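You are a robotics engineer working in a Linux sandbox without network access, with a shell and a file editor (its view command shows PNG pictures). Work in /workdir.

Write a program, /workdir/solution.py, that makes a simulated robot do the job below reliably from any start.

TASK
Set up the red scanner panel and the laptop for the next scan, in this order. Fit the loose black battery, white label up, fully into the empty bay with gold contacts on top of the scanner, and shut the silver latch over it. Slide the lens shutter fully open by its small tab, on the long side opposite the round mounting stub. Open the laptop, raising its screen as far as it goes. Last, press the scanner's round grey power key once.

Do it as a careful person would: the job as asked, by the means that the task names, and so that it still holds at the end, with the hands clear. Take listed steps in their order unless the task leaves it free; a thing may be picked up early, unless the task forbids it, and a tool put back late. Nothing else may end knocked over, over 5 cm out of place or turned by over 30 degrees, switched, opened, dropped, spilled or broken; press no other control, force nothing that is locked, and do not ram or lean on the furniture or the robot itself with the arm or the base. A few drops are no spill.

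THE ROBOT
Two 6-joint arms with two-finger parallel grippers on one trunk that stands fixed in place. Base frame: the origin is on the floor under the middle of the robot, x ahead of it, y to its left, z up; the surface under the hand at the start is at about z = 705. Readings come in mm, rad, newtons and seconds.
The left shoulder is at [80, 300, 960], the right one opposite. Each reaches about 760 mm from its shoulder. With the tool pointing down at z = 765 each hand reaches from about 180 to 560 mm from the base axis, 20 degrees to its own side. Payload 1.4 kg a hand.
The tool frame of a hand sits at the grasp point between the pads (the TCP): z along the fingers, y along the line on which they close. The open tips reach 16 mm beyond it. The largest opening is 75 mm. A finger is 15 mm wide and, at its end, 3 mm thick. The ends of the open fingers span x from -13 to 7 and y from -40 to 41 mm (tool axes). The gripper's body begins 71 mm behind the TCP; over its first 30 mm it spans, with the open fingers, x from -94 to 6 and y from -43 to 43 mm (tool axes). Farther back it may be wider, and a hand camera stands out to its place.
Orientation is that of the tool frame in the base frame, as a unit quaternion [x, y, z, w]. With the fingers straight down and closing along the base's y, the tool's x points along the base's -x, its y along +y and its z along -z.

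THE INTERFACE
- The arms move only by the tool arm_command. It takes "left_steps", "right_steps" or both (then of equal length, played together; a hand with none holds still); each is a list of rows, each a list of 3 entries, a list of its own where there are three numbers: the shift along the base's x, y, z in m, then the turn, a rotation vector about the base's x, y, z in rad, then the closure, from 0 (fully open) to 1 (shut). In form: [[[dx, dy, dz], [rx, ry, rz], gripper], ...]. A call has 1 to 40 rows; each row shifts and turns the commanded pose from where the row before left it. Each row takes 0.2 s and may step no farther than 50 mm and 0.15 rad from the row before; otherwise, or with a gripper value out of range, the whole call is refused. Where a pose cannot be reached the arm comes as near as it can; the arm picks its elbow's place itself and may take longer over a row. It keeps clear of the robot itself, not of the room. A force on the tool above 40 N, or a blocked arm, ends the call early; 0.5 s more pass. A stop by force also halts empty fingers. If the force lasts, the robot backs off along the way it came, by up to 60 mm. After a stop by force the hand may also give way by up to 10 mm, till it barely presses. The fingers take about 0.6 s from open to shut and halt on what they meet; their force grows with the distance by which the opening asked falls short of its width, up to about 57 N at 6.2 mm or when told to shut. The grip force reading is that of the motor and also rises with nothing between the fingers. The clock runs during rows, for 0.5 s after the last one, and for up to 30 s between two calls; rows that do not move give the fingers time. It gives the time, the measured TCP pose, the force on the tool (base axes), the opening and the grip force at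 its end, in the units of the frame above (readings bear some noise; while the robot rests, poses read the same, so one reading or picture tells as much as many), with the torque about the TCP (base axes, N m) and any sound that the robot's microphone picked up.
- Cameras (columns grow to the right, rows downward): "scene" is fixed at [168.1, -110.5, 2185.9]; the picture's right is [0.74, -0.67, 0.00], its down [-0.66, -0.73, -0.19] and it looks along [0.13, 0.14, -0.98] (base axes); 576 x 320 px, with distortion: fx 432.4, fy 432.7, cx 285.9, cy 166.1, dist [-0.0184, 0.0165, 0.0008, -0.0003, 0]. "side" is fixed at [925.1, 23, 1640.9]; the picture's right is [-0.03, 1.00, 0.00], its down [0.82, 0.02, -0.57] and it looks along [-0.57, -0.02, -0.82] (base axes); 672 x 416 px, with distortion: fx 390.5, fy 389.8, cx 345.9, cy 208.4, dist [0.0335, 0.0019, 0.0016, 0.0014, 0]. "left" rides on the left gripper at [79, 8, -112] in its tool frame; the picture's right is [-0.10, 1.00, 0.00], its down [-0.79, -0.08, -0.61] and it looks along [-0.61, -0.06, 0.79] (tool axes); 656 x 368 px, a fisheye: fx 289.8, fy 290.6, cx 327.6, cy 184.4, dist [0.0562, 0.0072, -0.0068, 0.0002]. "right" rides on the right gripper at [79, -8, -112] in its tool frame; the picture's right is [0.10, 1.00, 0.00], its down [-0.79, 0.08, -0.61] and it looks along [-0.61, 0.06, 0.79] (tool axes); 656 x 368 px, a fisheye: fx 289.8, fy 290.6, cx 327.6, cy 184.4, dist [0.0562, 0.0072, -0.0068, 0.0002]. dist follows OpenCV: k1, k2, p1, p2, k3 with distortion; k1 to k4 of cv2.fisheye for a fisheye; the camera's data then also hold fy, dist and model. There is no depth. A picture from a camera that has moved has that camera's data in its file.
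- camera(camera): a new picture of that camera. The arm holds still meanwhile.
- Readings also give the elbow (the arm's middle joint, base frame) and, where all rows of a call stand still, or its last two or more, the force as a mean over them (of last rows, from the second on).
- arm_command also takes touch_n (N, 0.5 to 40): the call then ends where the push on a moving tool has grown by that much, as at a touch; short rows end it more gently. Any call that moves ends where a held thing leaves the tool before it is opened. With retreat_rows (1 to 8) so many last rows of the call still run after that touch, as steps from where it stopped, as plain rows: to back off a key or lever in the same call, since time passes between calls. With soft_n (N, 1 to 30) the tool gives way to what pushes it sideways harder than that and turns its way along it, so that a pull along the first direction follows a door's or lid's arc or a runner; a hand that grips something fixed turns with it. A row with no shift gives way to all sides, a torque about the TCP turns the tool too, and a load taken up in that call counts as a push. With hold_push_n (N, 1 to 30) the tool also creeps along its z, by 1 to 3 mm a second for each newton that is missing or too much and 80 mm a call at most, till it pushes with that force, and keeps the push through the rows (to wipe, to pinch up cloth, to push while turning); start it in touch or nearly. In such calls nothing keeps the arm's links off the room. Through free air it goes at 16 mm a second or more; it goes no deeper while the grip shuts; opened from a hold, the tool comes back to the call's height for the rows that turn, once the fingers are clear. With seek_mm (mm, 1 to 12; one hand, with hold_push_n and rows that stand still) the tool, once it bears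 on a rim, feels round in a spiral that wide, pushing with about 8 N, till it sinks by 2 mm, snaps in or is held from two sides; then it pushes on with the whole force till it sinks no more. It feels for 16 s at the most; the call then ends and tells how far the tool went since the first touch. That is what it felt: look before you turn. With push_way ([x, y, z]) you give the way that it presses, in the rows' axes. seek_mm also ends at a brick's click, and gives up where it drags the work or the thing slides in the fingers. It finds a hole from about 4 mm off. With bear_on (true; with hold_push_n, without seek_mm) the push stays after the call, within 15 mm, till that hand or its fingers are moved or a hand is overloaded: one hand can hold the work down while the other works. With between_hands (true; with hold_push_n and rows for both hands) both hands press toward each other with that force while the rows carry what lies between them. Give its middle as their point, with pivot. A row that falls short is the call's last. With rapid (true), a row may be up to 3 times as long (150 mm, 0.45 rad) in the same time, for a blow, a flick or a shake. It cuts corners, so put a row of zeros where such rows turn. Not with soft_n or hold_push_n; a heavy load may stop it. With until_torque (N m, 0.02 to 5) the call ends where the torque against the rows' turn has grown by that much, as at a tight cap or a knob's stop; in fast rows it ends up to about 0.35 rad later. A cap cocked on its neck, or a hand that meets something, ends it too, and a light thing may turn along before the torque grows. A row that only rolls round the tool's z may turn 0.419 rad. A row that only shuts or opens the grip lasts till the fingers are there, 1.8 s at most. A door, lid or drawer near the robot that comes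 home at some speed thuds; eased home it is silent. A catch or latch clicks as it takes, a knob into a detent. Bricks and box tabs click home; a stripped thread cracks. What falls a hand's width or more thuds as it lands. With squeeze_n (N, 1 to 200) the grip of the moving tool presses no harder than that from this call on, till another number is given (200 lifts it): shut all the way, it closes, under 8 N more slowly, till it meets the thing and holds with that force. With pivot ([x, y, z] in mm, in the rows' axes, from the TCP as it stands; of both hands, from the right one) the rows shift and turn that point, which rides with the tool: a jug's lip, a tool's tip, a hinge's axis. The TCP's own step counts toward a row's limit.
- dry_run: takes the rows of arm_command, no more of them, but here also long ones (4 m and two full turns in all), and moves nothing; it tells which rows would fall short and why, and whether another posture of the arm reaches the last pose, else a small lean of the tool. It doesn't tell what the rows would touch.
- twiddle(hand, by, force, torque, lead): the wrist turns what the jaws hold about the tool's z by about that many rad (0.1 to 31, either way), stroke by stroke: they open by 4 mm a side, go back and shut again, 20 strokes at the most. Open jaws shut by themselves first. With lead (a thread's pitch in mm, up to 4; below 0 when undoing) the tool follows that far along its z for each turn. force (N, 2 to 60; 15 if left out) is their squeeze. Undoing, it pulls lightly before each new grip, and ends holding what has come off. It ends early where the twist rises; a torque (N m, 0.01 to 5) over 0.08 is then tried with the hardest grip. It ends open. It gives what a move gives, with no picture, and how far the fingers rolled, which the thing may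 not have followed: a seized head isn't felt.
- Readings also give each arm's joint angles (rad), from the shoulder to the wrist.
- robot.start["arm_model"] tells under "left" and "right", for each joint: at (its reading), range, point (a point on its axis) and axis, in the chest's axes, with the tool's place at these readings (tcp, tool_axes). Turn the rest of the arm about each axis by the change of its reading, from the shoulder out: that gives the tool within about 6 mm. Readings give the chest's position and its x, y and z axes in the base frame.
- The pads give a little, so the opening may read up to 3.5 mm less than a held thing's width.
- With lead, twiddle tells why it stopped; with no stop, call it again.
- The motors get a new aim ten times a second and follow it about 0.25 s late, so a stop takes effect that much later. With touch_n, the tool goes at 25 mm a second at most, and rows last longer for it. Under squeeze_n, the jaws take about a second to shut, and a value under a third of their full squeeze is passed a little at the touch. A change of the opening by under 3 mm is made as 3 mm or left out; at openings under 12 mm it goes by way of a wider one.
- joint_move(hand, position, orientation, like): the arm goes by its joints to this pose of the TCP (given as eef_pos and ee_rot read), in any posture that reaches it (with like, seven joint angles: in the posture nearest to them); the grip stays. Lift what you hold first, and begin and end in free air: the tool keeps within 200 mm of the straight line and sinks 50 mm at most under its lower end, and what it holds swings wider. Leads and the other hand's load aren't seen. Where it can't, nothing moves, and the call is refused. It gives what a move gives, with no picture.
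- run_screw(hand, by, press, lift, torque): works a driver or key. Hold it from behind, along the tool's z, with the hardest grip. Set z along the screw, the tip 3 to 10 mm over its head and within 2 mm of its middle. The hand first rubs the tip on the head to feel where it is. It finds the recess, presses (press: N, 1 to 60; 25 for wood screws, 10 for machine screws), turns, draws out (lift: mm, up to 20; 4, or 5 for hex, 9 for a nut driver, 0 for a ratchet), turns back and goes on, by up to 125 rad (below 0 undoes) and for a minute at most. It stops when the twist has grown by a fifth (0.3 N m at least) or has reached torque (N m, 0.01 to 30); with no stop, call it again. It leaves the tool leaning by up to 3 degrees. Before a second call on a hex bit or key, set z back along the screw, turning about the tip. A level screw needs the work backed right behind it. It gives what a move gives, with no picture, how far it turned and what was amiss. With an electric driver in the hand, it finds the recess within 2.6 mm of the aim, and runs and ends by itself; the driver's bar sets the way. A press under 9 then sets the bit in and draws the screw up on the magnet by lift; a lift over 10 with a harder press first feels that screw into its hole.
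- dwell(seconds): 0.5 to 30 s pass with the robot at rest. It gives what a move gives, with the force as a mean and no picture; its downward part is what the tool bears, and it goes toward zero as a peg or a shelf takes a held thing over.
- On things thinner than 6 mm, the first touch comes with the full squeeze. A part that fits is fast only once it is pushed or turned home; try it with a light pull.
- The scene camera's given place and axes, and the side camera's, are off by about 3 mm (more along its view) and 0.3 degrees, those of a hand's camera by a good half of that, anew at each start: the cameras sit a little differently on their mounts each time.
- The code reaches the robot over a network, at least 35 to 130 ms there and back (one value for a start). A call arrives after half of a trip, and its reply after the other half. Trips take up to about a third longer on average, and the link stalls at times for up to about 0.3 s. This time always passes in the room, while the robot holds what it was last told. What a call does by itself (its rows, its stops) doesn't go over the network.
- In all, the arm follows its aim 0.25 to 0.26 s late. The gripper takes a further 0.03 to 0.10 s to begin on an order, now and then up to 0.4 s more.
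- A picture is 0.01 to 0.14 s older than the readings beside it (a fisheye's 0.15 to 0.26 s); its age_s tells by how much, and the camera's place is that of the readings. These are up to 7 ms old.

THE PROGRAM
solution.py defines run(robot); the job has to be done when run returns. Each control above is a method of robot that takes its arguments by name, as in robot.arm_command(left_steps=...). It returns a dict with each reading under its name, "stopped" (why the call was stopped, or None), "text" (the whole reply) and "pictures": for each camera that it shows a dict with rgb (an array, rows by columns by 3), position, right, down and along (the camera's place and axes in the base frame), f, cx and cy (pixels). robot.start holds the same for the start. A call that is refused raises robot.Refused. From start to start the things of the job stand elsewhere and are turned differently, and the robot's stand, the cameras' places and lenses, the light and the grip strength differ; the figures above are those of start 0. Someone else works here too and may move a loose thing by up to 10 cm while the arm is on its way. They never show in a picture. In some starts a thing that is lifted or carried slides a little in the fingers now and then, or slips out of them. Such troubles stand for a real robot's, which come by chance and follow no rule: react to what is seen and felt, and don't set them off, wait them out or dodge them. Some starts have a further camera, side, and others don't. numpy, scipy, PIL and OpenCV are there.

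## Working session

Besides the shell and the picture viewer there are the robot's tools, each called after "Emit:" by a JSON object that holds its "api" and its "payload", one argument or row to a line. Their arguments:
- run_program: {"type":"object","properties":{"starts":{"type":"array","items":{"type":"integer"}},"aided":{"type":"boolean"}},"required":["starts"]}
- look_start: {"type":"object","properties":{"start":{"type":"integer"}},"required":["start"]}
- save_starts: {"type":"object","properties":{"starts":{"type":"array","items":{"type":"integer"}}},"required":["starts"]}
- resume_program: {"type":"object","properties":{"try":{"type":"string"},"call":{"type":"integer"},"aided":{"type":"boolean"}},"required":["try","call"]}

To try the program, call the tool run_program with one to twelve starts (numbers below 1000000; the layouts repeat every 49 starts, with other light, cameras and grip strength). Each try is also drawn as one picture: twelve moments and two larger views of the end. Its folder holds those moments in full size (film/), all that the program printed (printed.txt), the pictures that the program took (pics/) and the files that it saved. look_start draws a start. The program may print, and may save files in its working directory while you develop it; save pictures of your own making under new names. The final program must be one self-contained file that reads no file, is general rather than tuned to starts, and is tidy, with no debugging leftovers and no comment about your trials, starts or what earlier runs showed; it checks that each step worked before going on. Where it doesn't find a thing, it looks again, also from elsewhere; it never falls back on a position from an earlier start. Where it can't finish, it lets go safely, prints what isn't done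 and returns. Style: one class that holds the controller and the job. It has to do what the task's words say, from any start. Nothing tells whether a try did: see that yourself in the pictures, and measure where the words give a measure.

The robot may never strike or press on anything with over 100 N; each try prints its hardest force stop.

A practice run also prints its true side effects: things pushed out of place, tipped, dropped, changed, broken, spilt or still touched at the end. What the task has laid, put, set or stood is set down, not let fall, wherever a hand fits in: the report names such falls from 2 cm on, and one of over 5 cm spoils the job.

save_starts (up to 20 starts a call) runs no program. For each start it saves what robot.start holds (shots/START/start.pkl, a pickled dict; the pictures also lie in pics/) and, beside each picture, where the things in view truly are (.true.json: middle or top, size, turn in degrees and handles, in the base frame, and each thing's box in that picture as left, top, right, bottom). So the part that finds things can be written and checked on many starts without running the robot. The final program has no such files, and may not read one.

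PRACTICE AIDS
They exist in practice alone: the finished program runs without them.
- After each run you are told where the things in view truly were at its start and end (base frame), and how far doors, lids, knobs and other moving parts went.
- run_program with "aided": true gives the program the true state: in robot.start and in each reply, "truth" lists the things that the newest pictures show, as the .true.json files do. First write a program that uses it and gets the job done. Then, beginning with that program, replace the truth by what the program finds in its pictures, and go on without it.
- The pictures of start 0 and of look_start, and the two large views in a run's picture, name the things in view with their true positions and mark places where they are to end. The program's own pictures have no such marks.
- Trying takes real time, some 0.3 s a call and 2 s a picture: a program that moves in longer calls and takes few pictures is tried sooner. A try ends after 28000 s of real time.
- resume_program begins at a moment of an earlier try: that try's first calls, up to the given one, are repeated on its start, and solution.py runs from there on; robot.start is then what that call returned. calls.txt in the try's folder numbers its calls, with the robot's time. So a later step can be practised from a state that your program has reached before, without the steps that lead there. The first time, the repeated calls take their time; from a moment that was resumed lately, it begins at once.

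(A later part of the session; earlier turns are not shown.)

```bash
cd /workdir && cat src/40_motion.py src/50_find.py
```

```text
    # ----------------------------------------------------------------------- planning

    def clearance(self, hand, q, width, touch=(), moved=None):
        """The least gap between the arm at the joint angles q and all else; its tips may meet the parts in touch."""
        frames = {**self.frames(), **(moved or {})}
        arm, fingers, tips = arm_frames(hand, q), finger_balls(width), len(TIP_BALLS)
        if self.holder == hand and 'battery' not in (moved or {}):
            load = carry(inverse(frames[hand]) @ frames.pop('battery'),
                         np.column_stack(grid((-12, 12), np.linspace(-35, 35, 6), (7, 23))))
            fingers, tips = np.vstack([np.column_stack([load, np.full(len(load), 7)]), fingers]), tips + len(load)
        balls, links = np.vstack([fingers + [0, 0, 0, 1], HAND_BALLS + [0, 0, 0, 5]]), link_centres(arm)
        centres = np.concatenate([carry(arm[-1], balls[:, :3]), links[..., 2:, :]], -2)
        radii = np.concatenate([balls[:, 3], LINK_RADII[2:] + 8])
        gap = (norm(centres[..., len(balls) - 1, None, :] - links[..., :9, :]) - LINK_RADII[:9]).min(-1) - 12
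        for part, name, low, high in PARTS:
            if name in frames:
                first = tips if part in touch else 0
                distance = box_distance(carry(inverse(frames[name]), centres[..., first:, :]), low, high)
                spare = 8 * (name in RIDERS['laptop'] and not {'lid', 'base'} & set(touch))
                gap = np.minimum(gap, (distance - radii[first:]).min(-1) - spare)
        other = arm_frames(OTHER[hand], PARK if moved is not None else self.joints(OTHER[hand]))
        for centre, radius in [*zip(link_centres(other), LINK_RADII)][1::2] + [(carry(other[-1], [-10, 0, -75]), 105)]:
            gap = np.minimum(gap, norm(centres[..., len(fingers):, :] - centre).min(-1) - 45 - radius)
        return gap

    def room_around(self, name, places):
        """The least gap between a thing, at each of the places, and all other things."""
        frames, riders = self.frames(), self.riders(name)
        rims = [carry(inverse(frames[name]) @ frames[frame], box_rim(low, high))
                for _, frame, low, high in PARTS if frame in riders]
        points = carry(places, np.vstack(rims))
        return np.min([box_distance(carry(inverse(frames[frame]), points), low, high).min(-1)
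                       for part, frame, low, high in PARTS
                       if frame in frames and frame not in riders and part != 'table'], 0)

    def joint_room(self, hand, q):
        """How far the joints are from their ends and the elbow from full stretch."""
        read = q - self.state[SLOT[hand]]
        room = np.minimum(np.minimum(read, q) - LOWER, UPPER - np.maximum(read, q))
        room[..., 2] = np.minimum(room[..., 2], 0.6 * (read[..., 2] - ELBOW_BEND - 0.2))
        return np.nan_to_num(room.min(-1), nan=-1)

    def rate(self, hand, paths, width, touch=(), moved=None, margin=0.0, loads=None):
        """A score for each path of tool poses, the other arm parked; -inf if it fails.

        It counts the joints' room, the clearance and how far the arm gives under the loads on its way.
        """
        q = backward(hand, paths)
        room, score = self.joint_room(hand, q).min(-1), np.full(len(paths), -np.inf)
        rows, give = np.flatnonzero(room > 0.05), np.zeros(len(paths))
        if loads is not None:
            loads = np.broadcast_to(loads, q.shape[:2] + (3,))[rows]
            give[rows] = (softness(hand, q[rows], unit(loads)) * norm(loads)).max(-1)
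            rows = rows[give[rows] < MOST_GIVE - 30]
        for part in np.array_split(rows, len(rows) // 300 + 1) if len(rows) else ():
            gap = self.clearance(hand, q[part], width, touch, moved or {}).min(-1) - margin
            score[part] = np.where(gap > 0, 30 * np.minimum(room[part], 0.3) + np.minimum(gap, 12), -np.inf)
        return score - give / 6 - np.maximum(give - 60, 0) / 3

    def best_path(self, paths, cost, width, hands=SIDE, **limits):
        """The hand and the index of the best of the paths, or (None, None)."""
        scores = {hand: self.rate(hand, paths, width, **limits) - cost for hand in hands}
        hand = max(scores, key=lambda h: scores[h].max() + 2 * self.is_out(h))
        return (hand, int(scores[hand].argmax())) if np.isfinite(scores[hand].max()) else (None, None)

    def is_out(self, hand):
        return np.abs(self.read_joints(hand) - PARK).max() > 0.2

    def waypoints(self, hand, ends):
        """Joint angles by way of which the arm may go from one end to the other, the ends first."""
        poses, blend = forward(hand, ends), self.random.uniform(0, 1, (260, 1))
        nodes = [[PARK]] + [backward(hand, shift(z=up) @ poses @ shift(z=-back))
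                            for up, back in zip(*grid((0, 35, 80, 150), (0, 50, 120))) if up or back]
        between = ends[0] * blend + ends[1] * (1 - blend)
        nodes.append(between[:60] + self.random.normal(-0.1, 0.4, (60, 6)))
        if self.holder == hand:
            places = forward(hand, between[60:]) @ self.held()
            places = shift(*places[:, :2, 3].T, TABLE + 120) @ turn('z', heading(places))
            places = places @ twist(self.random.normal(0, [35, 35, 30, 0.08, 0.08, 0.2], (200, 6)))
            nodes.append(backward(hand, self.holding_at(places)))
        nodes = np.vstack(nodes)
        nodes = nodes[self.joint_room(hand, nodes) > 0.03]
        return np.vstack([ends, nodes[self.clearance(hand, nodes, self.width(hand)) > 10]])

    def route(self, hand, goal, room):
        """Joint angles that lead to the goal with so much room round the arm; the battery is kept low and level."""
        ends, width = np.array([self.joints(hand), goal]), self.width(hand)
        poses, gaps, nodes = forward(hand, ends), self.clearance(hand, ends, width), self.waypoints(hand, ends)
        length = norm((nodes[:, None] - nodes) * JOINT_LEVER) + 10
        if self.holder == hand:
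            places = forward(hand, (nodes[:, None] + nodes) / 2) @ self.held()
            risk = (angle_between(places[..., :3, 2], UP) / 0.15) ** 2 + np.maximum(places[..., 2, 3] - TABLE - 120, 0) / 50
            length *= 1 + (risk.diagonal()[:, None] + 4 * risk + risk.diagonal()) / 6
        proven = set()
        while True:
            before = dijkstra(length, indices=1, return_predecessors=True)[1]
            if before[0] < 0:
                return None
            chain = [0]
            while chain[-1] != 1:
                chain.append(before[chain[-1]])
            for a, b in set(zip(chain, chain[1:])) - proven:
                q = np.linspace(nodes[a], nodes[b], int(length[a, b] / 12) + 3)
                away = norm(forward(hand, q)[:, None, :3, 3] - poses[:, :3, 3])
                wanted = np.minimum(gaps - 2.5 + 0.2 * np.maximum(away - 25, 0), room).min(1)
                if (self.clearance(hand, q, width) < wanted).any():
                    length[a, b] = length[b, a] = 0
                    break
                proven.add((a, b))
            else:
                return nodes[chain[1:]]

    # ------------------------------------------------------------------------- moving

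    def play(self, hand, path, pace=40.0, still=1, **options):
        """Commands the arm through the joint angles, pace mm a row; False if it was stopped or fell short."""
        q = spaced(hand, np.vstack([self.aim[hand], path]), pace)
        q = np.vstack([q] + [q[-1]] * still)
        poses = forward(hand, q)
        rows = [[((b - a)[:3, 3] / 1000).tolist(), rotation_between(a, b).tolist(), self.closure[hand]]
                for a, b in zip(poses, poses[1:])]
        for first in range(0, len(rows), 40):
            self.take_readings(self.robot.arm_command(**{hand + '_steps': rows[first:first + 40]}, **options))
            for aim in q[first + 1:first + 41]:
                self.trail[hand] = np.clip(self.trail[hand] + aim - self.aim[hand], -SLACK, SLACK)
                self.aim[hand] = aim
            short = self.readings['stopped'] or 'out of reach' in self.readings['text']
            if short:
                self.aim[hand], self.trail[hand] = self.read_joints(hand), np.zeros(6)
            if self.holder == hand and self.width(hand) < 20:
                self.place('battery', self.frame('battery'), [30] * 3 + [0.5] * 3)
                self.face = None
                raise RuntimeError('the battery slipped out of the fingers')
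            if short:
                return False
        return True

    def grip(self, hand, width, **options):
        """Opens or shuts the fingers to the width."""
        self.closure[hand] = float(np.clip(1 - width / OPEN, 0, 1))
        self.play(hand, [self.aim[hand]], still=3, **options)

    def wanted_joints(self, hand, poses):
        """The joint readings at which the tool is truly at the poses."""
        q = backward(hand, poses) - self.arm_error(hand)
        if np.isnan(q).any():
            raise RuntimeError('a pose is out of reach')
        return q

    def aims(self, hand, poses, start=None, ahead=0.0):
        """The aims that take the tool along straight lines through the poses.

        The aim moves on by as much as the tool has to from where it is (or from start), and by the joint
        angles ahead, so sag and pressure are kept; a joint that turns back is first led through its slack.
        """
        corners, path = [self.tool(hand) if start is None else start, *poses], []
        for a, b in zip(corners, corners[1:]):
            for share in np.linspace(0, 1, int(norm((b - a)[:3, 3]) / 15) + 2)[1:]:
                path.append(a + (b - a) * share)
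                path[-1][:3, :3] = Rotation.from_rotvec(share * rotation_between(a, b)).as_matrix() @ a[:3, :3]
        aims, trail = [self.aim[hand]], self.trail[hand]
        for step in np.diff(self.wanted_joints(hand, np.array([corners[0], *path])), axis=0) + ahead / len(path):
            slack = np.clip(trail + 3 * step, -SLACK, SLACK) - trail
            aims, trail = aims + [aims[-1] + slack, aims[-1] + slack + step], trail + slack
        return aims[1:]

    def move(self, hand, *poses, pace=20.0, **options):
        return self.play(hand, self.aims(hand, poses), pace, **options)

    def give(self, hand, force):
        """By how much the joints give under a force at the fingertips."""
        return tip_slopes(hand, self.joints(hand)) @ force / STIFFNESS

    def push(self, hand, poses, ways, limit, load=0.0, beyond=0, level=False):
        """Takes the tool along the poses, and beyond, against a load in the given ways of limit newtons at most.

        The aim runs ahead by what the joints give under the load. That is raised till the thing moves, and
        the steps grow while it does. With level, the tips are also held to the height of their path.
        """
        lengths = np.concatenate([[0], np.cumsum(norm(np.diff((poses @ TIP)[:, :3, 3], axis=0)))])
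        course = interp1d(lengths, np.hstack([backward(hand, poses), ways]), axis=0, fill_value='extrapolate')
        fine = course(np.arange(lengths[-1] + beyond))
        poses, ways, last = forward(hand, fine[:, :6]), fine[:, 6:], len(fine) - 1
        self.move(hand, poses[0], pace=8)
        start, ahead, reached, step, weight, stops, stuck = self.tool(hand), np.zeros(6), 0, 3, 0.0, 0, True
        soft = softness(hand, self.joints(hand), ways[0])
        for _ in range(60):
            goal, give = min(reached + step, last), self.give(hand, load * ways[reached] - weight * UP)
            pace = max(8, 2.5 * soft) if stuck else 8 if load < 11 else 3
            moved = self.play(hand, self.aims(hand, [poses[goal]], start, give - ahead), pace)
            start, ahead, before = poses[goal], give, reached
            errors = ((self.tool(hand) - poses) @ TIP)[:, :3, 3]
            reached, blocked = norm(errors).argmin(), 'blocked' in str(self.readings['stopped'])
            soft, soft_up = softness(hand, self.joints(hand), np.array([ways[reached], UP]))
            most, stuck, stops = min(limit, MOST_GIVE / soft), reached - before < 2, stops + (not moved)
            self.note('push %d/%d of %d %.1f N soft %.1f w %.1f' % (reached, goal, last, load, soft, weight), False, hand, poses[reached])
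            if reached >= last - 1 or (moved or blocked) and stuck and load > most - 0.5 or stops > 4:
                return
            if moved:
                load = np.clip(load + min((goal - reached) / soft + 1.5 * stuck, 5, 25 / soft), 0, most)
                step = np.clip(min(2 * (reached - before), last - 10 - reached), 3, 14)
                weight = np.clip(weight + 0.6 * level * errors[reached, 2] / soft_up, -5, 5)
            else:
                start, ahead, step, stuck = self.tool(hand), np.zeros(6), 3, True
                load = min(load + 2, most) if blocked else 0.8 * load

    def relax(self, hand):
        """Takes the pressure off: the aim goes to where the arm is."""
        self.play(hand, [self.read_joints(hand)], 15, still=0)
        self.trail[hand] = np.zeros(6)

    def miss(self, hand, pose):
        """How far the tool's tip and its turn, taken at 60 mm, are from the pose."""
        tool = self.tool(hand)
        return max(norm(((tool - pose) @ TIP)[:3, 3]), 60 * norm(rotation_between(tool, pose)))

    def settle(self, hand, pose, within=1.0, tries=4, pace=15.0):
        """Moves the tool through free air to the pose, and again while it misses that."""
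        for _ in range(tries):
            missed = self.miss(hand, pose)
            if missed > within:
                self.move(hand, pose, pace=pace)
                strained = np.abs(self.aim[hand] - self.read_joints(hand)).max() > 2 * DEG
                if strained and self.miss(hand, pose) > max(12, 0.5 * missed):
                    raise RuntimeError(f'the {hand} hand has met something')

    def travel(self, hand, goal, width=None):
        """Takes the hand through free air to a pose or to joint angles; the other hand makes room first."""
        if np.ndim(goal) == 2:
            self.park(OTHER[hand])
            goal = backward(hand, goal)
        if width is not None and width < self.width(hand) - 3:
            self.grip(hand, width)
        loaded = self.holder == hand
        for room in (26 if loaded else 18, 18, 18, 12):
            route = self.route(hand, goal, room)
            if route is not None and self.play(hand, route - self.arm_error(hand), 28 if loaded else 40):
                if not loaded:
                    self.aim[hand] = self.read_joints(hand) + self.trail[hand]
                if width is not None and width > self.width(hand) + 3:
                    self.grip(hand, width)
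                return
        raise RuntimeError(f'the {hand} arm finds no free way')

    def park(self, hand):
        if self.is_out(hand):
            self.travel(hand, PARK + self.arm_error(hand))

    # ------------------------------------------------------------------ finding things

    def detect(self, view, look, centre=(650, 150), radius=560, floor=TABLE, least=16):
        """Searches a picture for a thing, or a face of the battery, on the floor height within radius of centre."""
        name, flat = EDGES[look]['frame'][0], [3, 3, 0.5, 0.005, 0.005, 0.1]
        marks, step, yaws, spread, count, enough = {
            'scanner': (SCANNER_MARKS, 10, range(0, 360, 6), [8, 8, 1, 0, 0, 0.06], 4, 2.15),
            'laptop': (laptop_marks(self.value('lid')), 12, range(0, 360, 6), [15, 15, 1, 0, 0, 0.08], 1, 2.1),
            'label': (LABEL_MARKS, 3.5, range(0, 180, 10), flat, 4, 2.45),
            **dict.fromkeys(ROLLS, (BLOCK_MARKS, 3.5, range(0, 180, 10), flat, 3, 2.4))}[look]
        yaws = np.array(yaws) * DEG
        if name != 'battery' and name in self.anchor:
            yaws = yaws[np.abs(wrap(yaws - heading(self.frame(name)))) < 60 * DEG]
        before, results = (self.state.copy(), self.spread.copy(), dict(self.anchor), self.holder), []
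        for score, pose in self.search(view, name, marks, centre, radius, step, yaws, floor, count):
            self.place(name, pose, spread)
            self.forget_camera_link(view, name)
            share, found, state, new_spread = self.match(view, look)
            if found >= least and score + 2 * share > enough:
                results.append((score + 2 * share, (state, new_spread, dict(self.anchor), self.holder)))
            self.state, self.spread = before[0].copy(), before[1].copy()
        self.state, self.spread, self.anchor, self.holder = max(results, key=lambda r: r[0])[1] if results else before
        return bool(results)

    def forget_camera_link(self, view, name):
        """A thing that a camera has just found shares that camera's error: move the two together."""
        slot = SLOT[name]
        values, axes = np.linalg.eigh(self.spread)
        root = axes * np.sqrt(np.maximum(values, 0))
        camera, thing = self.camera_frame(view), self.frame(name)
        moved = inverse(thing) @ self.camera_frame(view, self.state + 1e-3 * root.T) @ inverse(camera) @ thing / 1e-3
        ray = carry(inverse(thing), camera[:3, 3])
        root[slot][:2] += (moved[:, :2, 3] - moved[:, 2:3, 3] * ray[:2] / ray[2]).T
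        root[slot][5] += moved[:, 1, 0]
        self.spread = root @ root.T

    def inspect(self, points, towards=UP, distances=(230, 270), hands=SIDE, shun=None):
        """A picture of the points by a hand camera, taken from about the direction towards."""
        points = np.atleast_2d(points)
        middle, turns = points.mean(0), leaning((0, 20, 40, 60, 80), 30)
        poses = np.concatenate([at(middle) @ turns @ at(-carry(CAMERA, distance * unit(np.array([0, -0.3, 1]))))
                                for distance in distances])
        eyes = carry(poses, CAMERA[:3, 3])
        right, down, _ = np.moveaxis(unit(carry(inverse(poses @ CAMERA), points)), -1, 0)
        shown = ((np.abs(right) < 0.8) & (np.abs(down) < 0.52) & (down < np.maximum(np.abs(right) - 0.25, 0))
                 & self.in_sight(eyes[:, None], points, self.frames()))
        cost = 25 * angle_between(eyes - middle, towards) + norm(eyes - middle) / 30 - 40 * shown.mean(1)
        if shun is not None:
            cost += 20 * np.exp(-norm(eyes - shun) / 60)
        best = (-np.inf, None, None)
        for hand in hands:
            way = np.nan_to_num(norm((backward(hand, poses) - self.joints(hand)) * JOINT_LEVER))
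            score = self.rate(hand, poses[:, None], self.width(hand), margin=25) - cost - way / 80
            score += 6 * self.is_out(hand)
            if score.max() > best[0]:
                best = score.max(), hand, poses[score.argmax()]
        if best[1] is None:
            raise RuntimeError('no hand can get a view')
        self.travel(*best[1:])
        return self.look(best[1])

    def survey(self):
        """Takes the hands up and out of the way, and finds the scanner and the laptop."""
        for hand in filter(self.is_out, SIDE):
            self.move(hand, shift(z=max(995 - self.tool(hand)[2, 3], 5)) @ self.tool(hand), pace=40, still=0)
            self.play(hand, [PARK])
        for name in [name for name in ('scanner', 'laptop') if not self.see_fixed(name)]:
            if not any(self.detect(self.inspect(point, distances=(400, 450)), name, point[:2], 400) for point in LOOKOUTS):
                raise RuntimeError(f'the {name} is not to be seen')
        return True

    def see_fixed(self, name):
        """Corrects the place of the scanner or the laptop by the fixed cameras, or else searches their pictures."""
        views = [self.look(camera) for camera in self.fixed_cameras]
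        if name in self.anchor and sum(self.correct(view, name, share=0.72, least=18) for view in views):
            return True
        around = (self.frame(name)[:2, 3], 200) if name in self.anchor else ()
        return any(self.detect(view, name, *around) for view in views)

    def calibrate(self, hand):
        """Learns an arm's errors from a picture of the scanner before that arm first goes near anything."""
        if hand not in self.calibrated:
            corners = np.column_stack(grid((-45, 110), (-130, 0, 130), [75]))
            next(self.scanner_views(corners, distances=(255, 295), hands=[hand], least=35))
            self.calibrated.add(hand)

    def scanner_views(self, points, towards=UP, distances=(190, 230), hands=SIDE, least=20):
        """Pictures of points of the scanner, each from a new place, that have corrected the scanner's place."""
        eye = None
        for _ in range(4):
            scanner = self.frame('scanner')
            view = self.inspect(carry(scanner, points), scanner[:3, :3] @ towards, distances, hands, eye)
            eye = self.camera_frame(view)[:3, 3]
            if (self.correct(view, 'scanner', share=0.68, least=least)
                    or self.detect(view, 'scanner', scanner[:2, 3], 160, least=45)):
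                yield view
            else:
                self.see_fixed('scanner')
        raise RuntimeError('the scanner is not where it was seen')

    def check_scanner(self, hand):
        """Corrects the scanner's place by a hand that is about to touch it; ends the move if it is not there."""
        view = self.look(hand)
        if (not self.correct(view, 'scanner', share=0.62, least=18)
                and len(self.visible_edges(view, EDGES['scanner'], self.state)[0]) > 35):
            self.calibrated.discard(hand)
            raise RuntimeError('the scanner is not where it was seen')
        return view
```

```bash
cd /workdir && cat src/60_battery.py src/70_controls.py
```

```text
    # ------------------------------------------------------------------------ battery

    def faces(self):
        """Which face of the battery may be up: once it has been moved, it may be tipped."""
        return ['label'] if self.taken_from is None else ['label', *ROLLS]

    def see_battery(self, view, near, radius=140):
        """Finds the battery near a point."""
        floors = (TABLE + RED_TOP, TABLE) if near[2] > TABLE + 55 else (TABLE, TABLE + RED_TOP)
        self.face = next((face for face in self.faces() for floor in floors
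                          if self.detect(view, face, near[:2], radius, floor)), None)
        if self.face == 'label':
            self.read_label(view)
        return self.face

    def read_label(self, view):
        """Tells which way round the battery lies by its label, whose upper line holds most of the ink."""
        pixels = project(view, carry(inverse(self.camera_frame(view)) @ self.frame('battery'), LABEL)).reshape(24, -1, 2)
        light, shown = sample(view['planes'][LIGHT], pixels), (sample(view['free'], pixels) > 0.9).all(0)
        ink = (1 - light / (cv2.morphologyEx(light, cv2.MORPH_CLOSE, np.ones((9, 9))) + 1e-3)) * shown
        if ink[13:22, 4:-4].mean() > ink[2:11, 4:-4].mean() + 0.005:
            self.anchor['battery'] = self.anchor['battery'] @ turn('z', np.pi)
            signs = np.ones(len(self.state))
            signs[SLOT['battery']] = -1, -1, 1, -1, -1, 1
            self.state, self.spread = self.state * signs, self.spread * np.outer(signs, signs)

    def battery_places(self):
        """Where to look for the battery: where it was, where a fixed camera shows its like, and then all over."""
        if 'battery' in self.anchor:
            yield carry(self.frame('battery'), [0, 0, 32])
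        for hand in SIDE:
            self.park(hand)
        for view in [self.look(camera) for camera in self.fixed_cameras]:
            for face in self.faces():
                if self.detect(view, face, (400, 50), 420):
                    yield carry(self.frame('battery'), [0, 0, 32])
        yield carry(self.frame('scanner'), [20, 0, 100])
        yield from LOOKOUTS

    def find_battery(self):
        eye = None
        for point in self.battery_places():
            view = self.inspect(point, distances=(215, 255) if eye is None else (255, 320), shun=eye)
            self.correct(view, 'scanner')
            if self.see_battery(view, point, 140 if eye is None else 200):
                return
            eye = self.camera_frame(view)[:3, 3]
        raise RuntimeError('the battery is not to be seen')

    def stops(self, spot, shares=(0,)):
        """Free places for the battery on top of the scanner, and on the table by shares of the way to the laptop."""
        x, y, yaw = grid((25, 45, 70), (-100, -30, 105), np.arange(0, 360, 45) * DEG)
        yaws = heading(spot) + np.arange(0, 360, 45 if len(shares) < 2 else 20) * DEG
        way = (self.frame('laptop') @ MIDDLE['laptop'] - spot)[:2, 3]
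        stops = [self.frame('scanner') @ shift(x, y, RED_TOP) @ turn('z', yaw)]
        stops += [shift(*spot[:2, 3] + share * way, TABLE) @ turn('z', yaws) for share in shares]
        stops = np.concatenate(stops)
        return stops[self.room_around('battery', stops) > 10]

    def plan_chain(self, goals, scores, final):
        """The hand, the grasp and the goal of the first carry of the best chain that ends where final is finite.

        The scores are those of the grasps at the battery's place and then at each of the goals.
        """
        ease = np.array([(np.minimum(row, scores[1:]) - self.grasp_cost).max((1, 2)) for row in scores])
        choices = direct = np.minimum(ease, final)
        for _ in range(3):
            choices = np.maximum(direct, np.minimum(ease + 8, choices[1:].max(1)) - 7)
        goal = choices[0].argmax()
        carries = np.minimum(scores[0], scores[1 + goal]) - self.grasp_cost
        hand, grasp = np.unravel_index(carries.argmax(), carries.shape)
        return (list(SIDE)[hand], grasp, goals[goal]) if np.isfinite(choices[0, goal]) else None

    def plan_carry(self):
        """The next carry on the way to the bay: to the bay itself (None), or to a stop for a better grasp."""
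        battery, scanner, stops = self.frame('battery'), self.frame('scanner'), []
        scores = self.grasp_scores([battery, scanner @ BAY])
        dips = scanner @ np.array([[dipped(side, 0, 5, 1)] for side in (1, -1)]) @ GRASPS
        scores[1][np.array([self.joint_room(hand, backward(hand, dips)).max(0) < 0.04 for hand in SIDE])] = -np.inf
        if not np.isfinite(scores.max((1, 2))).all():
            return None
        if (scores.min(0) - self.grasp_cost).max() < 6:
            stops = self.stops(battery)
            scores = np.concatenate([scores, self.grasp_scores(stops)])
        return self.plan_chain([None, *stops], scores, [np.inf] + [-np.inf] * len(stops))

    def plan_stow(self, shares=()):
        """A carry that lays the battery down at any of its stops."""
        stops = self.stops(self.frame('battery'), shares)
        return self.plan_chain(stops, self.grasp_scores([self.frame('battery'), *stops]), np.inf)

    def plan_righting(self):
        """A carry toward standing a tipped battery on its end, such that it can then be taken from another side."""
        stops = self.stops(self.frame('battery'), TABLE_STOPS)
        scores = self.grasp_scores([self.frame('battery'), *stops])
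        ends = np.concatenate([stops @ shift(z=42) @ turn('x', side * np.pi / 2) @ shift(z=-15) for side in (1, -1)])
        onward = np.max([self.grasp_scores(rolled(ends, angle)) for angle in ROLLS[self.face]], 0)
        worth = np.minimum(onward, scores.max(0)).max((1, 2)) - 3 * is_up(ends)
        ends, worth = ends[worth > -np.inf], worth[worth > -np.inf]
        return self.plan_chain([*stops, *ends], np.array([*scores, *self.grasp_scores(ends)]),
                               [-np.inf] * len(stops) + list(worth))

    def grasp_scores(self, places):
        """The scores of all grasps of the battery, by place, hand and grasp."""
        scores = []
        for pose in places:
            paths = shift(z=np.linspace(0, hover_height(pose), 3)) @ (pose @ GRASPS)[:, None]
            touch = ('battery', 'rim', 'strip', 'scanner') if is_up(pose) else ('battery',)
            scores.append([self.rate(hand, paths, GAPE, touch, {'battery': pose}, 1.0) for hand in SIDE])
        return np.array(scores)

    def follow_battery(self, view):
        """Corrects the battery's place by a hand that hovers over it; searches for it if it is not there."""
        self.correct(view, 'scanner')
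        self.doubt('battery', [2, 2, 0, 0, 0, 0.03] if self.face != 'end' else [1, 0, 1, 0, 0.02, 0])
        if self.face == 'end':
            self.correct(view, 'back')
        elif not self.correct(view, self.face, share=0.85 if self.face == 'label' else 0.6, least=20):
            self.see_battery(view, self.frame('battery')[:3, 3])
        elif self.face == 'label':
            self.read_label(view)

    def pick(self, hand, index):
        """Takes the battery with one of the grasps; False if it is not seen where the plan took it to be."""
        self.calibrate(hand)
        planned, face, grasp = self.frame('battery'), self.face, GRASPS[index]
        heights = (hover_height(planned), 24, 0) if face == 'label' else (hover_height(planned), 0)
        self.travel(hand, shift(z=heights[0]) @ planned @ grasp, GAPE)
        for above, below in zip(heights, heights[1:]):
            self.follow_battery(self.look(hand))
            change = inverse(planned) @ self.frame('battery')
            if self.face != face or norm(change[:2, 3]) > 15 or abs(heading(change)) > 10 * DEG:
                self.grasp_cost[norm(GRASPS[:, :3, 2] - grasp[:3, 2]) < 0.01] += 3 * (not self.face)
                self.move(hand, shift(z=heights[0] - above + 10) @ self.tool(hand))
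                return False
            pose = self.frame('battery') @ grasp
            self.settle(hand, shift(z=above) @ pose, 2.5, 2)
            self.settle(hand, shift(z=below) @ pose, 1.5, 3)
        self.grip(hand, 0)
        if not (33 if face == 'label' else 24) < self.width(hand) < 42:
            self.face = None
            raise RuntimeError('the fingers missed the battery')
        self.taken_from = self.frame('battery')
        held = inverse(self.tool(hand) @ inverse(grasp)) @ self.taken_from
        self.place('battery', self.tool(hand) @ inverse(grasp) @ shift(0, *held[1:3, 3]), [1, 2, 2, 0.03, 0.01, 0.01], hand)
        self.move(hand, shift(z=35) @ pose)
        self.see_held(hand)
        return True

    def see_held(self, hand):
        """Measures how the battery sits in the fingers, where it may have slid, and where the scanner is."""
        view = self.look(hand)
        self.doubt('battery', [0.1, 0.4, 0.4, 0.008, 0.002, 0.002])
        if self.face == 'label' and not self.correct(view, 'label', share=0.8):
            self.doubt('battery', [0.3, 5, 5, 0.15, 0.01, 0.01])
            self.correct(view, 'label', share=0.7)
        self.correct(view, 'scanner')

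    def held(self):
        """The battery's pose in the tool that holds it."""
        return inverse(self.tool(self.holder)) @ self.frame('battery')

    def holding_at(self, pose):
        """The tool pose that puts the held battery at the pose."""
        return pose @ inverse(self.held())

    def let_go(self, hand):
        """Opens the fingers round the battery, which stands on something, and draws them out."""
        self.holder, pose = 'room', self.frame('battery')
        self.place('battery', pose, [2, 2, 2, 0.04, 0.04, 0.04])
        self.relax(hand)
        self.grip(hand, GAPE)
        self.move(hand, shift(z=45) @ self.tool(hand))

    def set_down(self, hand, pose):
        """Sets the held battery down at the pose."""
        offset = inverse(self.frame('scanner')) @ pose
        self.travel(hand, self.holding_at(shift(z=35) @ pose))
        self.see_held(hand)
        pose = self.frame('scanner') @ offset if is_up(pose) else pose
        self.settle(hand, self.holding_at(shift(z=35) @ pose), 2, 1)
        self.move(hand, self.holding_at(shift(z=-12) @ pose), pace=8)
        self.let_go(hand)

    def put_aside(self, hand):
        """Sets the held battery down on the scanner or where it was taken from, whichever is handier."""
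        spots = self.stops(self.taken_from)
        paths = shift(z=np.array([35, 0])) @ self.holding_at(spots)[:, None]
        way = norm((spots - self.frame('battery'))[:, :3, 3])
        index = self.best_path(paths, way / 30, GAPE, [hand], touch=('scanner', 'table'))[1]
        if index is None:
            raise RuntimeError('there is no place to set the battery down')
        self.set_down(hand, spots[index])
        self.face = None

    def in_bay(self):
        """How far the battery is from its seat: sideways, upward and by its tilt."""
        seat = inverse(self.frame('scanner') @ BAY) @ self.frame('battery')
        return norm(seat[:2, 3]), seat[2, 3], angle_between(seat[:3, 2], UP)

    def is_seated(self):
        return np.less(self.in_bay(), (3, 2.5, 3 * DEG)).all()

    def insert(self, hand):
        """Dips a corner of the held battery into the bay, slides it to the walls, levels it and presses it home."""
        def tool(*dip):
            return self.holding_at(self.frame('scanner') @ dipped(*dip))

        self.travel(hand, shift(z=45) @ tool(1, 5, 0, 0))
        self.see_held(hand)
        paths = np.array([[tool(side, 4, 12, 1), tool(side, 0, 5, 1)] for side in (1, -1)])
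        scores = np.maximum(self.rate(hand, paths, self.width(hand), ('rim', 'strip', 'post', 'bar')),
                            self.joint_room(hand, backward(hand, paths)).min(1) - 9)
        side = (1, -1)[scores.argmax()]
        for _ in range(4):
            self.settle(hand, tool(side, 4, 15, 1), 2, 2)
            self.see_held(hand)
            self.settle(hand, tool(side, 4, 11, 1), 1.5, 3)
            self.note('hover', False)
            self.heard, sag = '', self.aim[hand] - self.read_joints(hand)
            self.move(hand, tool(side, 4, 3, 1), pace=6)
            self.note('down', False)
            self.move(hand, tool(side, -8, 2, 1), tool(side, -6, -2, 0), tool(side, 0, -8, 0), pace=6)
            self.note('in', False)
            for force in (8, 8):
                if 'snap' not in self.heard and self.in_bay()[1] < 5:
                    self.play(hand, [self.aim[hand] + self.give(hand, -force * UP)], 8)
            self.relax(hand)
            self.doubt('scanner', NUDGED)
            self.see_held(hand)
            self.note('end', False)
            if 'snap' in self.heard or self.is_seated():
                self.let_go(hand)
                return
            self.play(hand, [self.read_joints(hand) + sag], 10, still=0)
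            self.move(hand, shift(z=12) @ self.tool(hand), pace=8)
        raise RuntimeError('the battery does not go into the bay')

    def next_carry(self):
        """Plans a carry. A scanner that lies too far off is slid nearer first, with the battery on top of it."""
        if self.face != 'label':
            return self.plan_righting() if self.face in ROLLS else self.plan_stow(TABLE_STOPS)
        if not self.plan_carry():
            if is_up(self.frame('battery')):
                self.place('battery', self.frame('battery'), [2, 2, 1, 0.01, 0.01, 0.04], 'scanner')
            elif self.plan_stow():
                return self.plan_stow()
            self.bring_within_reach('scanner', self.plan_key, self.plan_shutter, self.plan_carry)
        return self.plan_carry()

    def shift_battery(self, hand, goal):
        """Sets the held battery down on its way; if it then stands on its end, chooses the side to take it from."""
        self.set_down(hand, goal)
        if self.face == 'end':
            self.face = None
        elif goal[2, 2] < 0.5:
            poses = rolled(self.frame('battery') @ shift(z=4 * (self.face == 'flank')), ROLLS[self.face])
            self.face = 'end'
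            for pose in poses:
                self.place('battery', pose, [2, 1, 2, 0.01, 0.04, 0.01])
                if self.next_carry():
                    break

    def fit_battery(self):
        if self.holder in SIDE:
            self.put_aside(self.holder)
        for _ in range(14):
            if not self.face:
                self.find_battery()
            plan = self.next_carry()
            if not plan:
                self.face = None
                raise RuntimeError('the battery is out of reach')
            hand, grasp, goal = plan
            if not self.pick(hand, grasp):
                continue
            if goal is not None:
                self.shift_battery(hand, goal)
                continue
            self.insert(hand)
            self.correct(self.look(hand), 'scanner', 'label')
            self.note('left', False)
            if self.is_seated():
                self.place('battery', self.frame('scanner') @ BAY, [0.5] * 3 + [0.005] * 3, 'scanner')
                return True
        return False

    # --------------------------------------------------------- latch, shutter and key

    def plan_slide(self, points, ways, touch, moved):
        """The hand and its poses, in the scanner's frame, that come down beside a part and push it along the points.

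        Each point gives the tips' lowest height. The first pose hovers, the second stands short of the first point.
        """
        scanner = self.frame('scanner')
        turns = turn('z', -heading(scanner)) @ leaning((0, 8, 16, 30, 45, 60))
        poses = shift(z=tip_lead(turns, [-UP])) @ touching(points, ways, turns)
        start = at(-12 * ways[0]) @ poses[:, :1]
        paths = np.concatenate([shift(z=45) @ start, start, poses], 1)
        moved = {name: scanner @ frames[[0, 0, *range(len(points))]] for name, frames in moved.items()}
        cost = 12 * angle_between(turns[:, :3, 2], -UP) + 0.25 * tip_lead(turns, ways).max(1)
        hand, index = self.best_path(scanner @ paths, cost, 0, touch=touch, moved=moved)
        return hand and (hand, paths[index], ways)

    def slide(self, hand, path, ways):
        """Comes down beside a part of the scanner, pushes it along the path, and draws back."""
        self.calibrate(hand)
        self.travel(hand, self.frame('scanner') @ path[0], 0)
        for height in (22, 0):
            self.check_scanner(hand)
            self.settle(hand, self.frame('scanner') @ shift(z=height) @ path[1], 2, 3)
        scanner = self.frame('scanner')
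        self.heard = ''
        self.push(hand, scanner @ path[2:], ways @ scanner[:3, :3].T, 6, beyond=7, level=True)
        self.relax(hand)
        self.doubt('scanner', NUDGED)
        back = at(scanner[:3, :3] @ [8, 0, 4]) @ self.tool(hand)
        self.move(hand, back, shift(z=45) @ back, pace=12)

    def plan_latch(self):
        bars = LATCH_PIVOT @ turn('z', np.linspace(min(self.value('latch'), 80 * DEG), LATCH_SHUT + 2 * DEG, 6))
        return self.plan_slide(carry(bars, [42, -3, 106]), bars[:, :3, 1], ('bar', 'fin'), {'latch': bars})

    def shut_latch(self):
        """Swings the latch over the battery; it is shut if it was heard to take or is seen there."""
        for _ in range(3):
            self.bring_within_reach('scanner', self.plan_latch)
            self.slide(*self.plan_latch())
            taken = 'click' in self.heard
            self.assume('latch', LATCH_SHUT, 0.05)
            sweep = carry(LATCH_PIVOT, [[0, 0, 103], [50, 0, 103], [0, 50, 103]])
            angle = self.measure(next(self.scanner_views(sweep)), 'latch', np.arange(0, 93, 2) * DEG)
            self.note('latch %.0f' % (angle / DEG), None)
            if angle > LATCH_SHUT - (20 if taken else 3) * DEG:
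                self.assume('latch', LATCH_SHUT, 0.02)
                return True
        return False

    def plan_shutter(self):
        tabs = shift(y=np.linspace(min(self.value('shutter'), 28), SHUTTER_TRAVEL + 2, 3))
        plans = (self.plan_slide(carry(tabs, point), tabs[:, :3, 1], ('tab',), {'shutter': tabs})
                 for point in ([133, 7, 36], [135, 7, 43]))
        return next(filter(None, plans), None)

    def see_shutter(self):
        view = next(self.scanner_views([[141, 10, 53], [141, 46, 53]], EAST + UP))
        self.measure(view, 'shutter', np.arange(0, 37, 0.5))
        self.note('shutter %.1f' % self.value('shutter'), None)

    def open_shutter(self):
        """Pushes the tab against its stop and sees that it is there."""
        for least in SHUTTER_TRAVEL - np.array([0.6, 1.1, 2.1]):
            self.bring_within_reach('scanner', *[self.plan_key] * (not self.key_touched),
                                    lambda: self.value('shutter') > least or self.plan_shutter())
            if self.value('shutter') <= least:
                self.slide(*self.plan_shutter())
                self.assume('shutter', SHUTTER_TRAVEL - 3, 3)
                self.see_shutter()
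            if self.value('shutter') > least:
                return True
        return False

    def plan_key(self, leans=(0, 8, 16)):
        """The hand and its pose, in the scanner's frame, with the shut tips on the power key.

        The hand stands about upright: when it leans, its soft wrist lets the key bounce.
        """
        scanner = self.frame('scanner')
        turns = turn('z', -heading(scanner)) @ leaning(leans)
        poses = touching(POWER_KEY, -UP[None], turns)
        paths = scanner @ shift(z=np.array([45, 0])) @ poses
        hand, index = self.best_path(paths, 30 * angle_between(turns[:, :3, 2], -UP), 0,
                                     touch=('strip', 'scanner'), margin=2)
        return hand and (hand, poses[index, 0])

    def plan_far_key(self):
        return self.plan_key() or self.plan_key((22, 28)) or self.plan_key((40, 50))

    def display_lit(self):
        """Whether the scanner's display, which is black while it is off, shines blue; a second view confirms a no."""
        for _, view in zip(range(2), self.scanner_views(DISPLAY[::7])):
            pixels = project(view, carry(inverse(self.camera_frame(view)) @ self.frame('scanner'), DISPLAY))
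            blue = -sample(view['planes'][GOLD], pixels)[sample(view['free'], pixels) > 0.9]
            self.note('display %d %s' % (len(blue), np.round(np.percentile(np.r_[blue, 0], (25, 50, 75)), 2)), None)
            if (blue > 0.045).sum() > 0.6 * max(len(blue), 30):
                return True
        return False

    def press_power_key(self):
        """Presses the key; a further try is made only while the display is seen to stay dark."""
        for _ in range(3):
            if self.key_touched and self.display_lit():
                return True
            self.bring_within_reach('scanner', self.plan_key, self.plan_far_key)
            self.press(*self.plan_far_key())
        return self.display_lit()

    def press(self, hand, pose):
        """Presses the key to its bottom in one go and lets go of it smartly, so that it switches only once.

        The softer the arm is, the faster its aim has to move for the force to rise briskly.
        """
        self.calibrate(hand)
        self.travel(hand, self.frame('scanner') @ shift(z=45) @ pose, 0)
        for height in (22, 10):
            self.check_scanner(hand)
            self.settle(hand, self.frame('scanner') @ shift(z=height) @ pose, 1.5, 3)
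        down = self.frame('scanner') @ shift(z=-2) @ pose
        self.note('key %.0f' % (angle_between(pose[:3, 2], -UP) / DEG), False, hand, down)
        self.heard, self.key_touched = '', True
        aims, pressure = self.aims(hand, [down]), self.give(hand, -8 * UP)
        pace = np.clip(3.2 * softness(hand, self.joints(hand), UP), 6, 17)
        if self.play(hand, aims + [aims[-1] + pressure], pace) and 'click' not in self.heard:
            self.play(hand, [self.aim[hand] + pressure / 2], pace)
        self.note('key', False, hand, down)
        aim = forward(hand, self.aim[hand])
        inward = unit((arm_frames(hand, self.aim[hand])[0] - aim)[:3, 3] * [1, 1, 0])
        self.play(hand, [backward(hand, at(115 * UP + 20 * inward) @ aim)], 140, still=3, rapid=True)
        self.note('key', False, hand, down)
        self.doubt('scanner', NUDGED)
```

```bash
cd /workdir && cat src/75_laptop.py src/80_drag.py; cat tools/build.sh; cat exp/all.py; cat exp/e19.py
```

```text
    # ------------------------------------------------------------------------- laptop

    def see_laptop(self):
        """Measures the laptop from where a hand camera sees the whole screen; tries other views if it does not."""
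        eye, known = None, (self.state.copy(), self.spread.copy(), dict(self.anchor))
        for angle in (self.value('lid'), self.value('lid'), 25 * DEG, 75 * DEG):
            self.assume('lid', angle, 3 * DEG)
            lid = self.frame('lid')
            way = -lid[:3, 2] - self.frame('laptop')[:3, 1]
            way[2] = max(way[2], 0)
            view = self.inspect(carry(lid, EDGES['screen']['point'][::4] - 2 * UP), way, (380, 460, 540), shun=eye)
            eye = self.camera_frame(view)[:3, 3]
            if self.see_fixed('laptop') and self.scan(view, 'lid', np.arange(12, 136, 6) * DEG, 3 * DEG, 'screen'):
                return
            self.state, self.spread, self.anchor = known[0].copy(), known[1].copy(), dict(known[2])
        raise RuntimeError('the laptop is not to be seen')

    def lid_strokes(self, angles):
        """Ways to push the lid through the angles: poses in the laptop's frame, and scores by hand, way and angle."""
        laptop, lids = self.frame('laptop'), HINGE @ turn('x', -angles)
        turns = turn('z', -heading(laptop)) @ leaning((50, 65, 75, 85, 95), 30)
        turns = turns[turns[:, 1, 2] > 0.35]
        spots = np.column_stack(grid(np.linspace(-186, 186, 7), (-242, -210, -170, -135, -110, -88), [-3.5]))
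        poses = np.concatenate([touching(carry(lids, spot), lids[:, :3, 2], turns) for spot in spots])
        slant = angle_between(poses[..., :3, 2], lids[:, :3, 2])
        force = lid_moment(angles) / np.repeat(-spots[:, 1], len(turns))[:, None]
        scores = np.full((len(SIDE),) + force.shape, -np.inf)
        for side, hand in enumerate(SIDE):
            rows = np.arange(len(poses))
            for k, way in enumerate(lid_ways(angles) @ laptop[:3, :3].T):
                rows = rows[(slant[rows, k] < 78 * DEG) & (force[rows, k] < 12)]
                paths = laptop @ at(np.outer((0, -25) if k == 0 else [0], lids[k, :3, 2])) @ poses[rows, k, None]
                scores[side, rows, k] = self.rate(hand, paths, 0, ('lid',), {'lid': laptop @ lids[k]}, 2,
                                                  force[rows, k, None, None] * way) - 6 * slant[rows, k] - force[rows, k]
                rows = rows[np.isfinite(scores[side, rows, k])]
        return poses, np.minimum.accumulate(scores, -1)

    def lid_within_reach(self):
        """Whether both the next and the last stretch of the lid's way can be pushed."""
        now, end = self.value('lid'), LID_STOP + 3 * DEG
        return all(np.isfinite(self.lid_strokes(np.linspace(*stretch, 2))[1][..., -1].max())
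                   for stretch in ((end, max(now, 115 * DEG)), (now, min(now + 15 * DEG, end))))

    def reach_lid(self):
        """Brings the lid within reach by sliding the laptop, or the scanner if that has been slid into the way."""
        if 'scanner' in self.home and not self.lid_within_reach():
            with self.supposing('scanner', self.home['scanner']):
                in_the_way = self.lid_within_reach()
            if in_the_way:
                self.bring_within_reach('scanner', self.plan_key, self.lid_within_reach)
        self.bring_within_reach('laptop', self.lid_within_reach)

    def raise_lid(self):
        """Pushes the lid from inside as far as one stroke can; True if that stroke was aimed beyond the stop."""
        now, end = self.value('lid'), LID_STOP + 3 * DEG
        angles = np.linspace(now, end, int(abs(end - now) / (5 * DEG)) + 2)
        poses, scores = self.lid_strokes(angles)
        scores += 40 * angles + 10 * (angles == end) + [[[3 * self.is_out(hand)]] for hand in SIDE]
        scores[..., 0] = -np.inf
        if not np.isfinite(scores.max()):
            raise RuntimeError('the lid is out of reach')
        side, index, last = np.unravel_index(scores.argmax(), scores.shape)
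        hand, path, angles = list(SIDE)[side], poses[index, :last + 1], angles[:last + 1]
        self.note('stroke %s %s %s' % (hand, np.round(angles[[0, -1]] / DEG), self.rel(HINGE @ turn('x', -angles[0]), path[0] @ TIP)), None)
        hover = at(-25 * turn('x', -now)[:3, 2]) @ path[0]
        self.calibrate(hand)
        self.travel(hand, self.frame('laptop') @ hover, 0)
        laptop, first = self.frame('laptop'), (inverse(HINGE) @ path[0] @ TIP)[1:3, 3]
        self.settle(hand, laptop @ hover, 4, 2)
        load = lid_moment(now) / norm(first)
        self.push(hand, laptop @ path, lid_ways(angles) @ laptop[:3, :3].T, load + 5, 1.2 * load)
        tip = self.tool(hand) @ TIP
        self.relax(hand)
        self.doubt('laptop', [6, 6, 0, 0, 0, 0.03])
        self.see_fixed('laptop')
        tip = (inverse(self.frame('laptop') @ HINGE) @ tip)[1:3, 3]
        self.assume('lid', now + np.arctan2(*tip) - np.arctan2(*first), 3 * DEG)
        self.note('lid by tip %.1f' % (self.value('lid') / DEG), None)
        self.move(hand, at(-30 * self.frame('lid')[:3, 2]) @ self.tool(hand))
        return angles[-1] == end

    def open_laptop(self):
        """Raises the lid, stroke by stroke, till it is seen at its stop."""
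        pushed_home = False
        for _ in range(9):
            self.see_laptop()
            self.note('lid %.1f laptop %s' % (self.value('lid') / DEG, self.rel(np.eye(4), self.frame('laptop') @ shift(-30.3, -137.65))), None)
            if self.value('lid') > LID_STOP - (3 if pushed_home else 1) * DEG:
                self.put_back('laptop')
                return True
            self.reach_lid()
            pushed_home = self.raise_lid()
        return False

    # ------------------------------------------------- sliding the scanner or the laptop

    def pinches(self, name):
        """Where a hand can take hold of a thing, in its frame: (point, directions, tool poses, opening, parts).

        The shutter's tab is moved only in ways that keep it against its stop, unless its turn has come.
        """
        if name == 'laptop':
            swivel, flip = grid(np.arange(-45, 46, 15) * DEG, (0, np.pi))
            turns = turn('z', swivel) @ turn('x', -np.pi / 2) @ turn('z', flip)
            edges = HINGE @ turn('x', -self.value('lid')) @ shift(np.array([-180, -120, 0, 120, 180]), -254, 2.5)
            return [(edge[:3, 3], range(-135, -44, 15), edge @ turns, 50, ('lid',))
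                    for edge in edges if self.value('lid') < 45 * DEG]
        pitch, flip = grid(np.arange(20, 61, 10) * DEG, (0, np.pi))
        turns = turn('y', pitch) @ turn('z', flip) @ DOWN
        stub, tab = np.array([-105, 0, 36]), np.array([126, 11 + self.value('shutter'), 40])
        is_next, is_open = self.value('latch') > LATCH_SHUT / 2, self.value('shutter') > SHUTTER_TRAVEL / 2
        ways = range(30, 151, 15) if is_open else range(-60, 21 if is_next else -19, 10)
        return [(stub, range(132, 229, 12), at(stub) @ turn('z', np.pi) @ turns, OPEN, ('stub',)),
                (tab, ways, touching(tab, -EAST[None], turns)[:, 0], 32, ('tab', 'scanner'))]

    def walls(self, name):
        """Where the shut tips can push a thing, well away from its corners; as in pinches.

        A low lid is in the way of the hand. The shutter's plate, which would slide, covers its side but for one end.
        """
        any_way = (-14, 0, 14)
        if name == 'laptop' and self.value('lid') < 60 * DEG:
            return []
        if name == 'laptop':
            spots = [((x, -284, 20), 90, any_way) for x in range(-120, 121, 60)] + [((-204, -245, 20), 0, any_way)]
            spots += [((172 * end, -284, 20), 90, np.add(any_way, 14 * end)) for end in (-1, 1)]
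            spots += [((204, y, 20), 180, any_way) for y in (-235, -140, -45)]
        else:
            spots = [((123, -136 if self.value('shutter') > SHUTTER_TRAVEL / 2 else 134, 42), 180, any_way)]
            spots += [((-68, y, 40), 0, any_way) for y in (-120, -65, 65, 120)] + [((-121, 0, 38), 0, range(-21, 22, 7))]
            spots += [((x, 160 * end, 40), -90 * end, any_way) for x in (-20, 25, 75) for end in (-1, 1)]
        turns, holds = leaning((20, 35, 50, 65), 30), []
        for point, inward, slants in spots:
            way = turn('z', inward * DEG)[None, :3, 0]
            poses = touching(np.array(point), way, turns[turns[:, :3, 2] @ way[0] > 0.25])[:, 0]
            holds.append((np.array(point), np.add(inward, slants), poses, 0, ('scanner', 'strip', 'stub', 'base')))
        return holds

    def strokes(self, name, holds, worst):
        """The free strokes that leave a thing less far out of place than worst, the best first."""
        here, strokes = self.frame(name), []
        home = self.home.get(name, here)
        for hold in holds:
            for direction in np.array(hold[1]) * DEG:
                path, force = slid(name, hold[0], direction, 26)
                gaps, away = self.room_around(name, here @ path), displacement(name, home, here @ path)
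                free = (np.minimum.accumulate(gaps) > min(gaps[0], 15) - 2) & (away < worst) & (np.abs(heading(path)) < 41 * DEG)
                prices = away + 0.5 * self.useless.count(tuple(hold[0]))
                prices += overhang(home, here @ path) / 25 * (name == 'scanner')
                strokes += [(prices[k], path[:k + 1], direction, force, hold) for k in range(2, len(path)) if free[k]]
        return [stroke[1:] for stroke in sorted(strokes, key=lambda stroke: stroke[0])]

    def plan_drag(self, name, holds, plans=(), worst=np.inf, spare=3):
        """The best stroke that a hand can make, such that the plans can be made from spare steps before its end."""
        here, frames, hopeless = self.frame(name), self.frames(), set()
        vain = np.empty((0, 1, 4, 4))
        for path, direction, force, (point, _, poses, opening, touch) in self.strokes(name, holds, worst):
            ends = here @ path[[max(-1 - spare, -len(path)), -1]]
            if (*point, direction) in hopeless or (displacement(name, vain, ends) < 0.1).any():
                continue
            way, marks = turn('z', direction)[:3, 0], path[[0, 0, 0, len(path) // 2, -1]]
            hover = poses @ shift(z=-45) if opening else at(40 * UP - 20 * way) @ poses
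            paths = here @ marks @ np.stack([hover, poses if opening else at(-20 * way) @ poses] + [poses] * 3, 1)
            moved = {rider: here @ marks @ inverse(here) @ frames[rider] for rider in self.riders(name)}
            load = force * (way + 0.4 * UP * (opening > 0 and here[0, :3] @ way < 0))
            hand, index = self.best_path(paths, 0, opening, touch=touch, moved=moved, margin=2,
                                         loads=(here @ marks)[:, :3, :3] @ load)
            if hand is None:
                hopeless.add((*point, direction))
                continue
            for end in ends:
                with self.supposing(name, end):
                    possible = all(plan() for plan in reversed(plans))
                if not possible:
                    vain = np.vstack([vain, [[end]]])
                    break
            else:
                return hand, point, hover[index], poses[index], opening, path, load
        return None

    def drag(self, name, hand, point, hover, pose, opening, path, load):
        """Takes hold of a thing, or sets the shut tips against it, slides it along the path, and finds it again."""
        self.note('drag %s %s hold %s load %s to %s' % (name, hand, self.rel(np.eye(4), pose), np.round(load, 1), self.rel(FOOTING[name][0], path[-1] @ FOOTING[name][0])), None)
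        self.calibrate(hand)
        self.travel(hand, self.frame(name) @ hover, opening)
        if name == 'scanner':
            self.check_scanner(hand)
        else:
            self.correct(self.look(hand), 'screen', share=0.8, least=30)
        here, way = self.frame(name), unit(load)
        self.home.setdefault(name, here)
        self.settle(hand, here @ hover, 3, 1)
        self.settle(hand, here @ at(-15 * way * (not opening)) @ pose, 2, 3)
        if opening:
            self.grip(hand, 0)
        if not opening or self.width(hand) > 3:
            tools = here @ path @ (inverse(here) @ self.tool(hand) if opening else pose)
            self.push(hand, tools, (here @ path)[:, :3, :3] @ way, 30, 0.8 * norm(load), level=not opening)
            self.relax(hand)
            self.place(name, here @ path[norm((tools - self.tool(hand))[:, :3, 3]).argmin()], [12, 12, 1, 0, 0, 0.1])
        if opening:
            self.grip(hand, opening)
        back = self.tool(hand) @ inverse(pose) @ hover
        self.move(hand, back if opening else at(-20 * self.frame(name)[:3, :3] @ way) @ self.tool(hand), back)
        if name == 'scanner':
            self.find_scanner_again(hand)
            if point[0] > 100:
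                self.see_shutter()
        else:
            self.doubt('lid', 4 * DEG)
            self.see_laptop()
        if displacement(name, here, self.frame(name)) < 0.15:
            self.useless.append(tuple(point))
        self.note('dragged %s; from home %s' % (self.rel(here @ FOOTING[name][0], self.frame(name) @ FOOTING[name][0]), self.rel(self.home[name] @ FOOTING[name][0], self.frame(name) @ FOOTING[name][0])), None)

    def find_scanner_again(self, hand):
        """Finds the scanner after a slide, by the fixed cameras and then from near by."""
        self.see_fixed('scanner')
        self.doubt('scanner', NUDGED)
        self.calibrated.discard(hand)
        self.calibrate(hand)

    def bring_within_reach(self, name, *plans):
        """Slides a thing, as little as is needed, till all the plans can be made, or at least the last ones.

        If it can be helped, the scanner is not slid into the way to a lid that is still to be raised.
        """
        for _ in range(3):
            if all(plan() for plan in plans):
                return
            guard = name == 'scanner' and self.value('lid') < 90 * DEG and self.lid_within_reach()
            wishes, stroke = (self.lid_within_reach,) * guard + plans, None
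            while not stroke and not all(plan() for plan in wishes):
                choices = [(self.pinches(name), wishes, np.inf, spare) for spare in (3, 2, 1)]
                choices += [(self.walls(name), wishes, self.away(name) + 1.5)]
                stroke = next(filter(None, (self.plan_drag(name, *choice) for choice in choices)), None)
                wishes = wishes[1:]
            if not stroke:
                break
            self.drag(name, *stroke)
        if not plans[-1]():
            raise RuntimeError(f'the {name} is out of reach')

    def away(self, name):
        return displacement(name, self.home[name], self.frame(name)) if name in self.home else 0.0

    def put_back(self, name):
        """Slides a thing that has been moved back to where it stood; True once it is near there."""
        for _ in range(8):
            away = self.away(name)
            stroke = away > 0.66 and self.plan_drag(name, self.walls(name) + self.pinches(name), worst=away - 0.12)
            if not stroke:
                break
            self.drag(name, *stroke)
            if 'open the shutter' in self.done and self.value('shutter') < SHUTTER_TRAVEL - 2.1:
                self.open_shutter()
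        return away < 0.95
#!/bin/bash
# build.sh [experiment]: concatenates src/*.py (and the debug class plus an experiment) into solution.py
cd /workdir; cat src/*.py | grep -v '^ *self\.note(' > tools/sol.py
if [ -n "$1" ]; then cat src/*.py tools/dbg.py $1 > solution.py; else cp tools/sol.py solution.py; fi
python3 -m py_compile solution.py
def run(robot): guarded(robot, job)
def job(j):
    j.do_job()
    for c in j.fixed_cameras: j.look(c)
def run(robot): guarded(robot, job)
def job(j):
    j.survey(); j.find_battery(); j.face = 'back'
    print('RESULT', j.attempt(j.fit_battery))
    for h in SIDE: j.park(h)
    j.look('scene')
```

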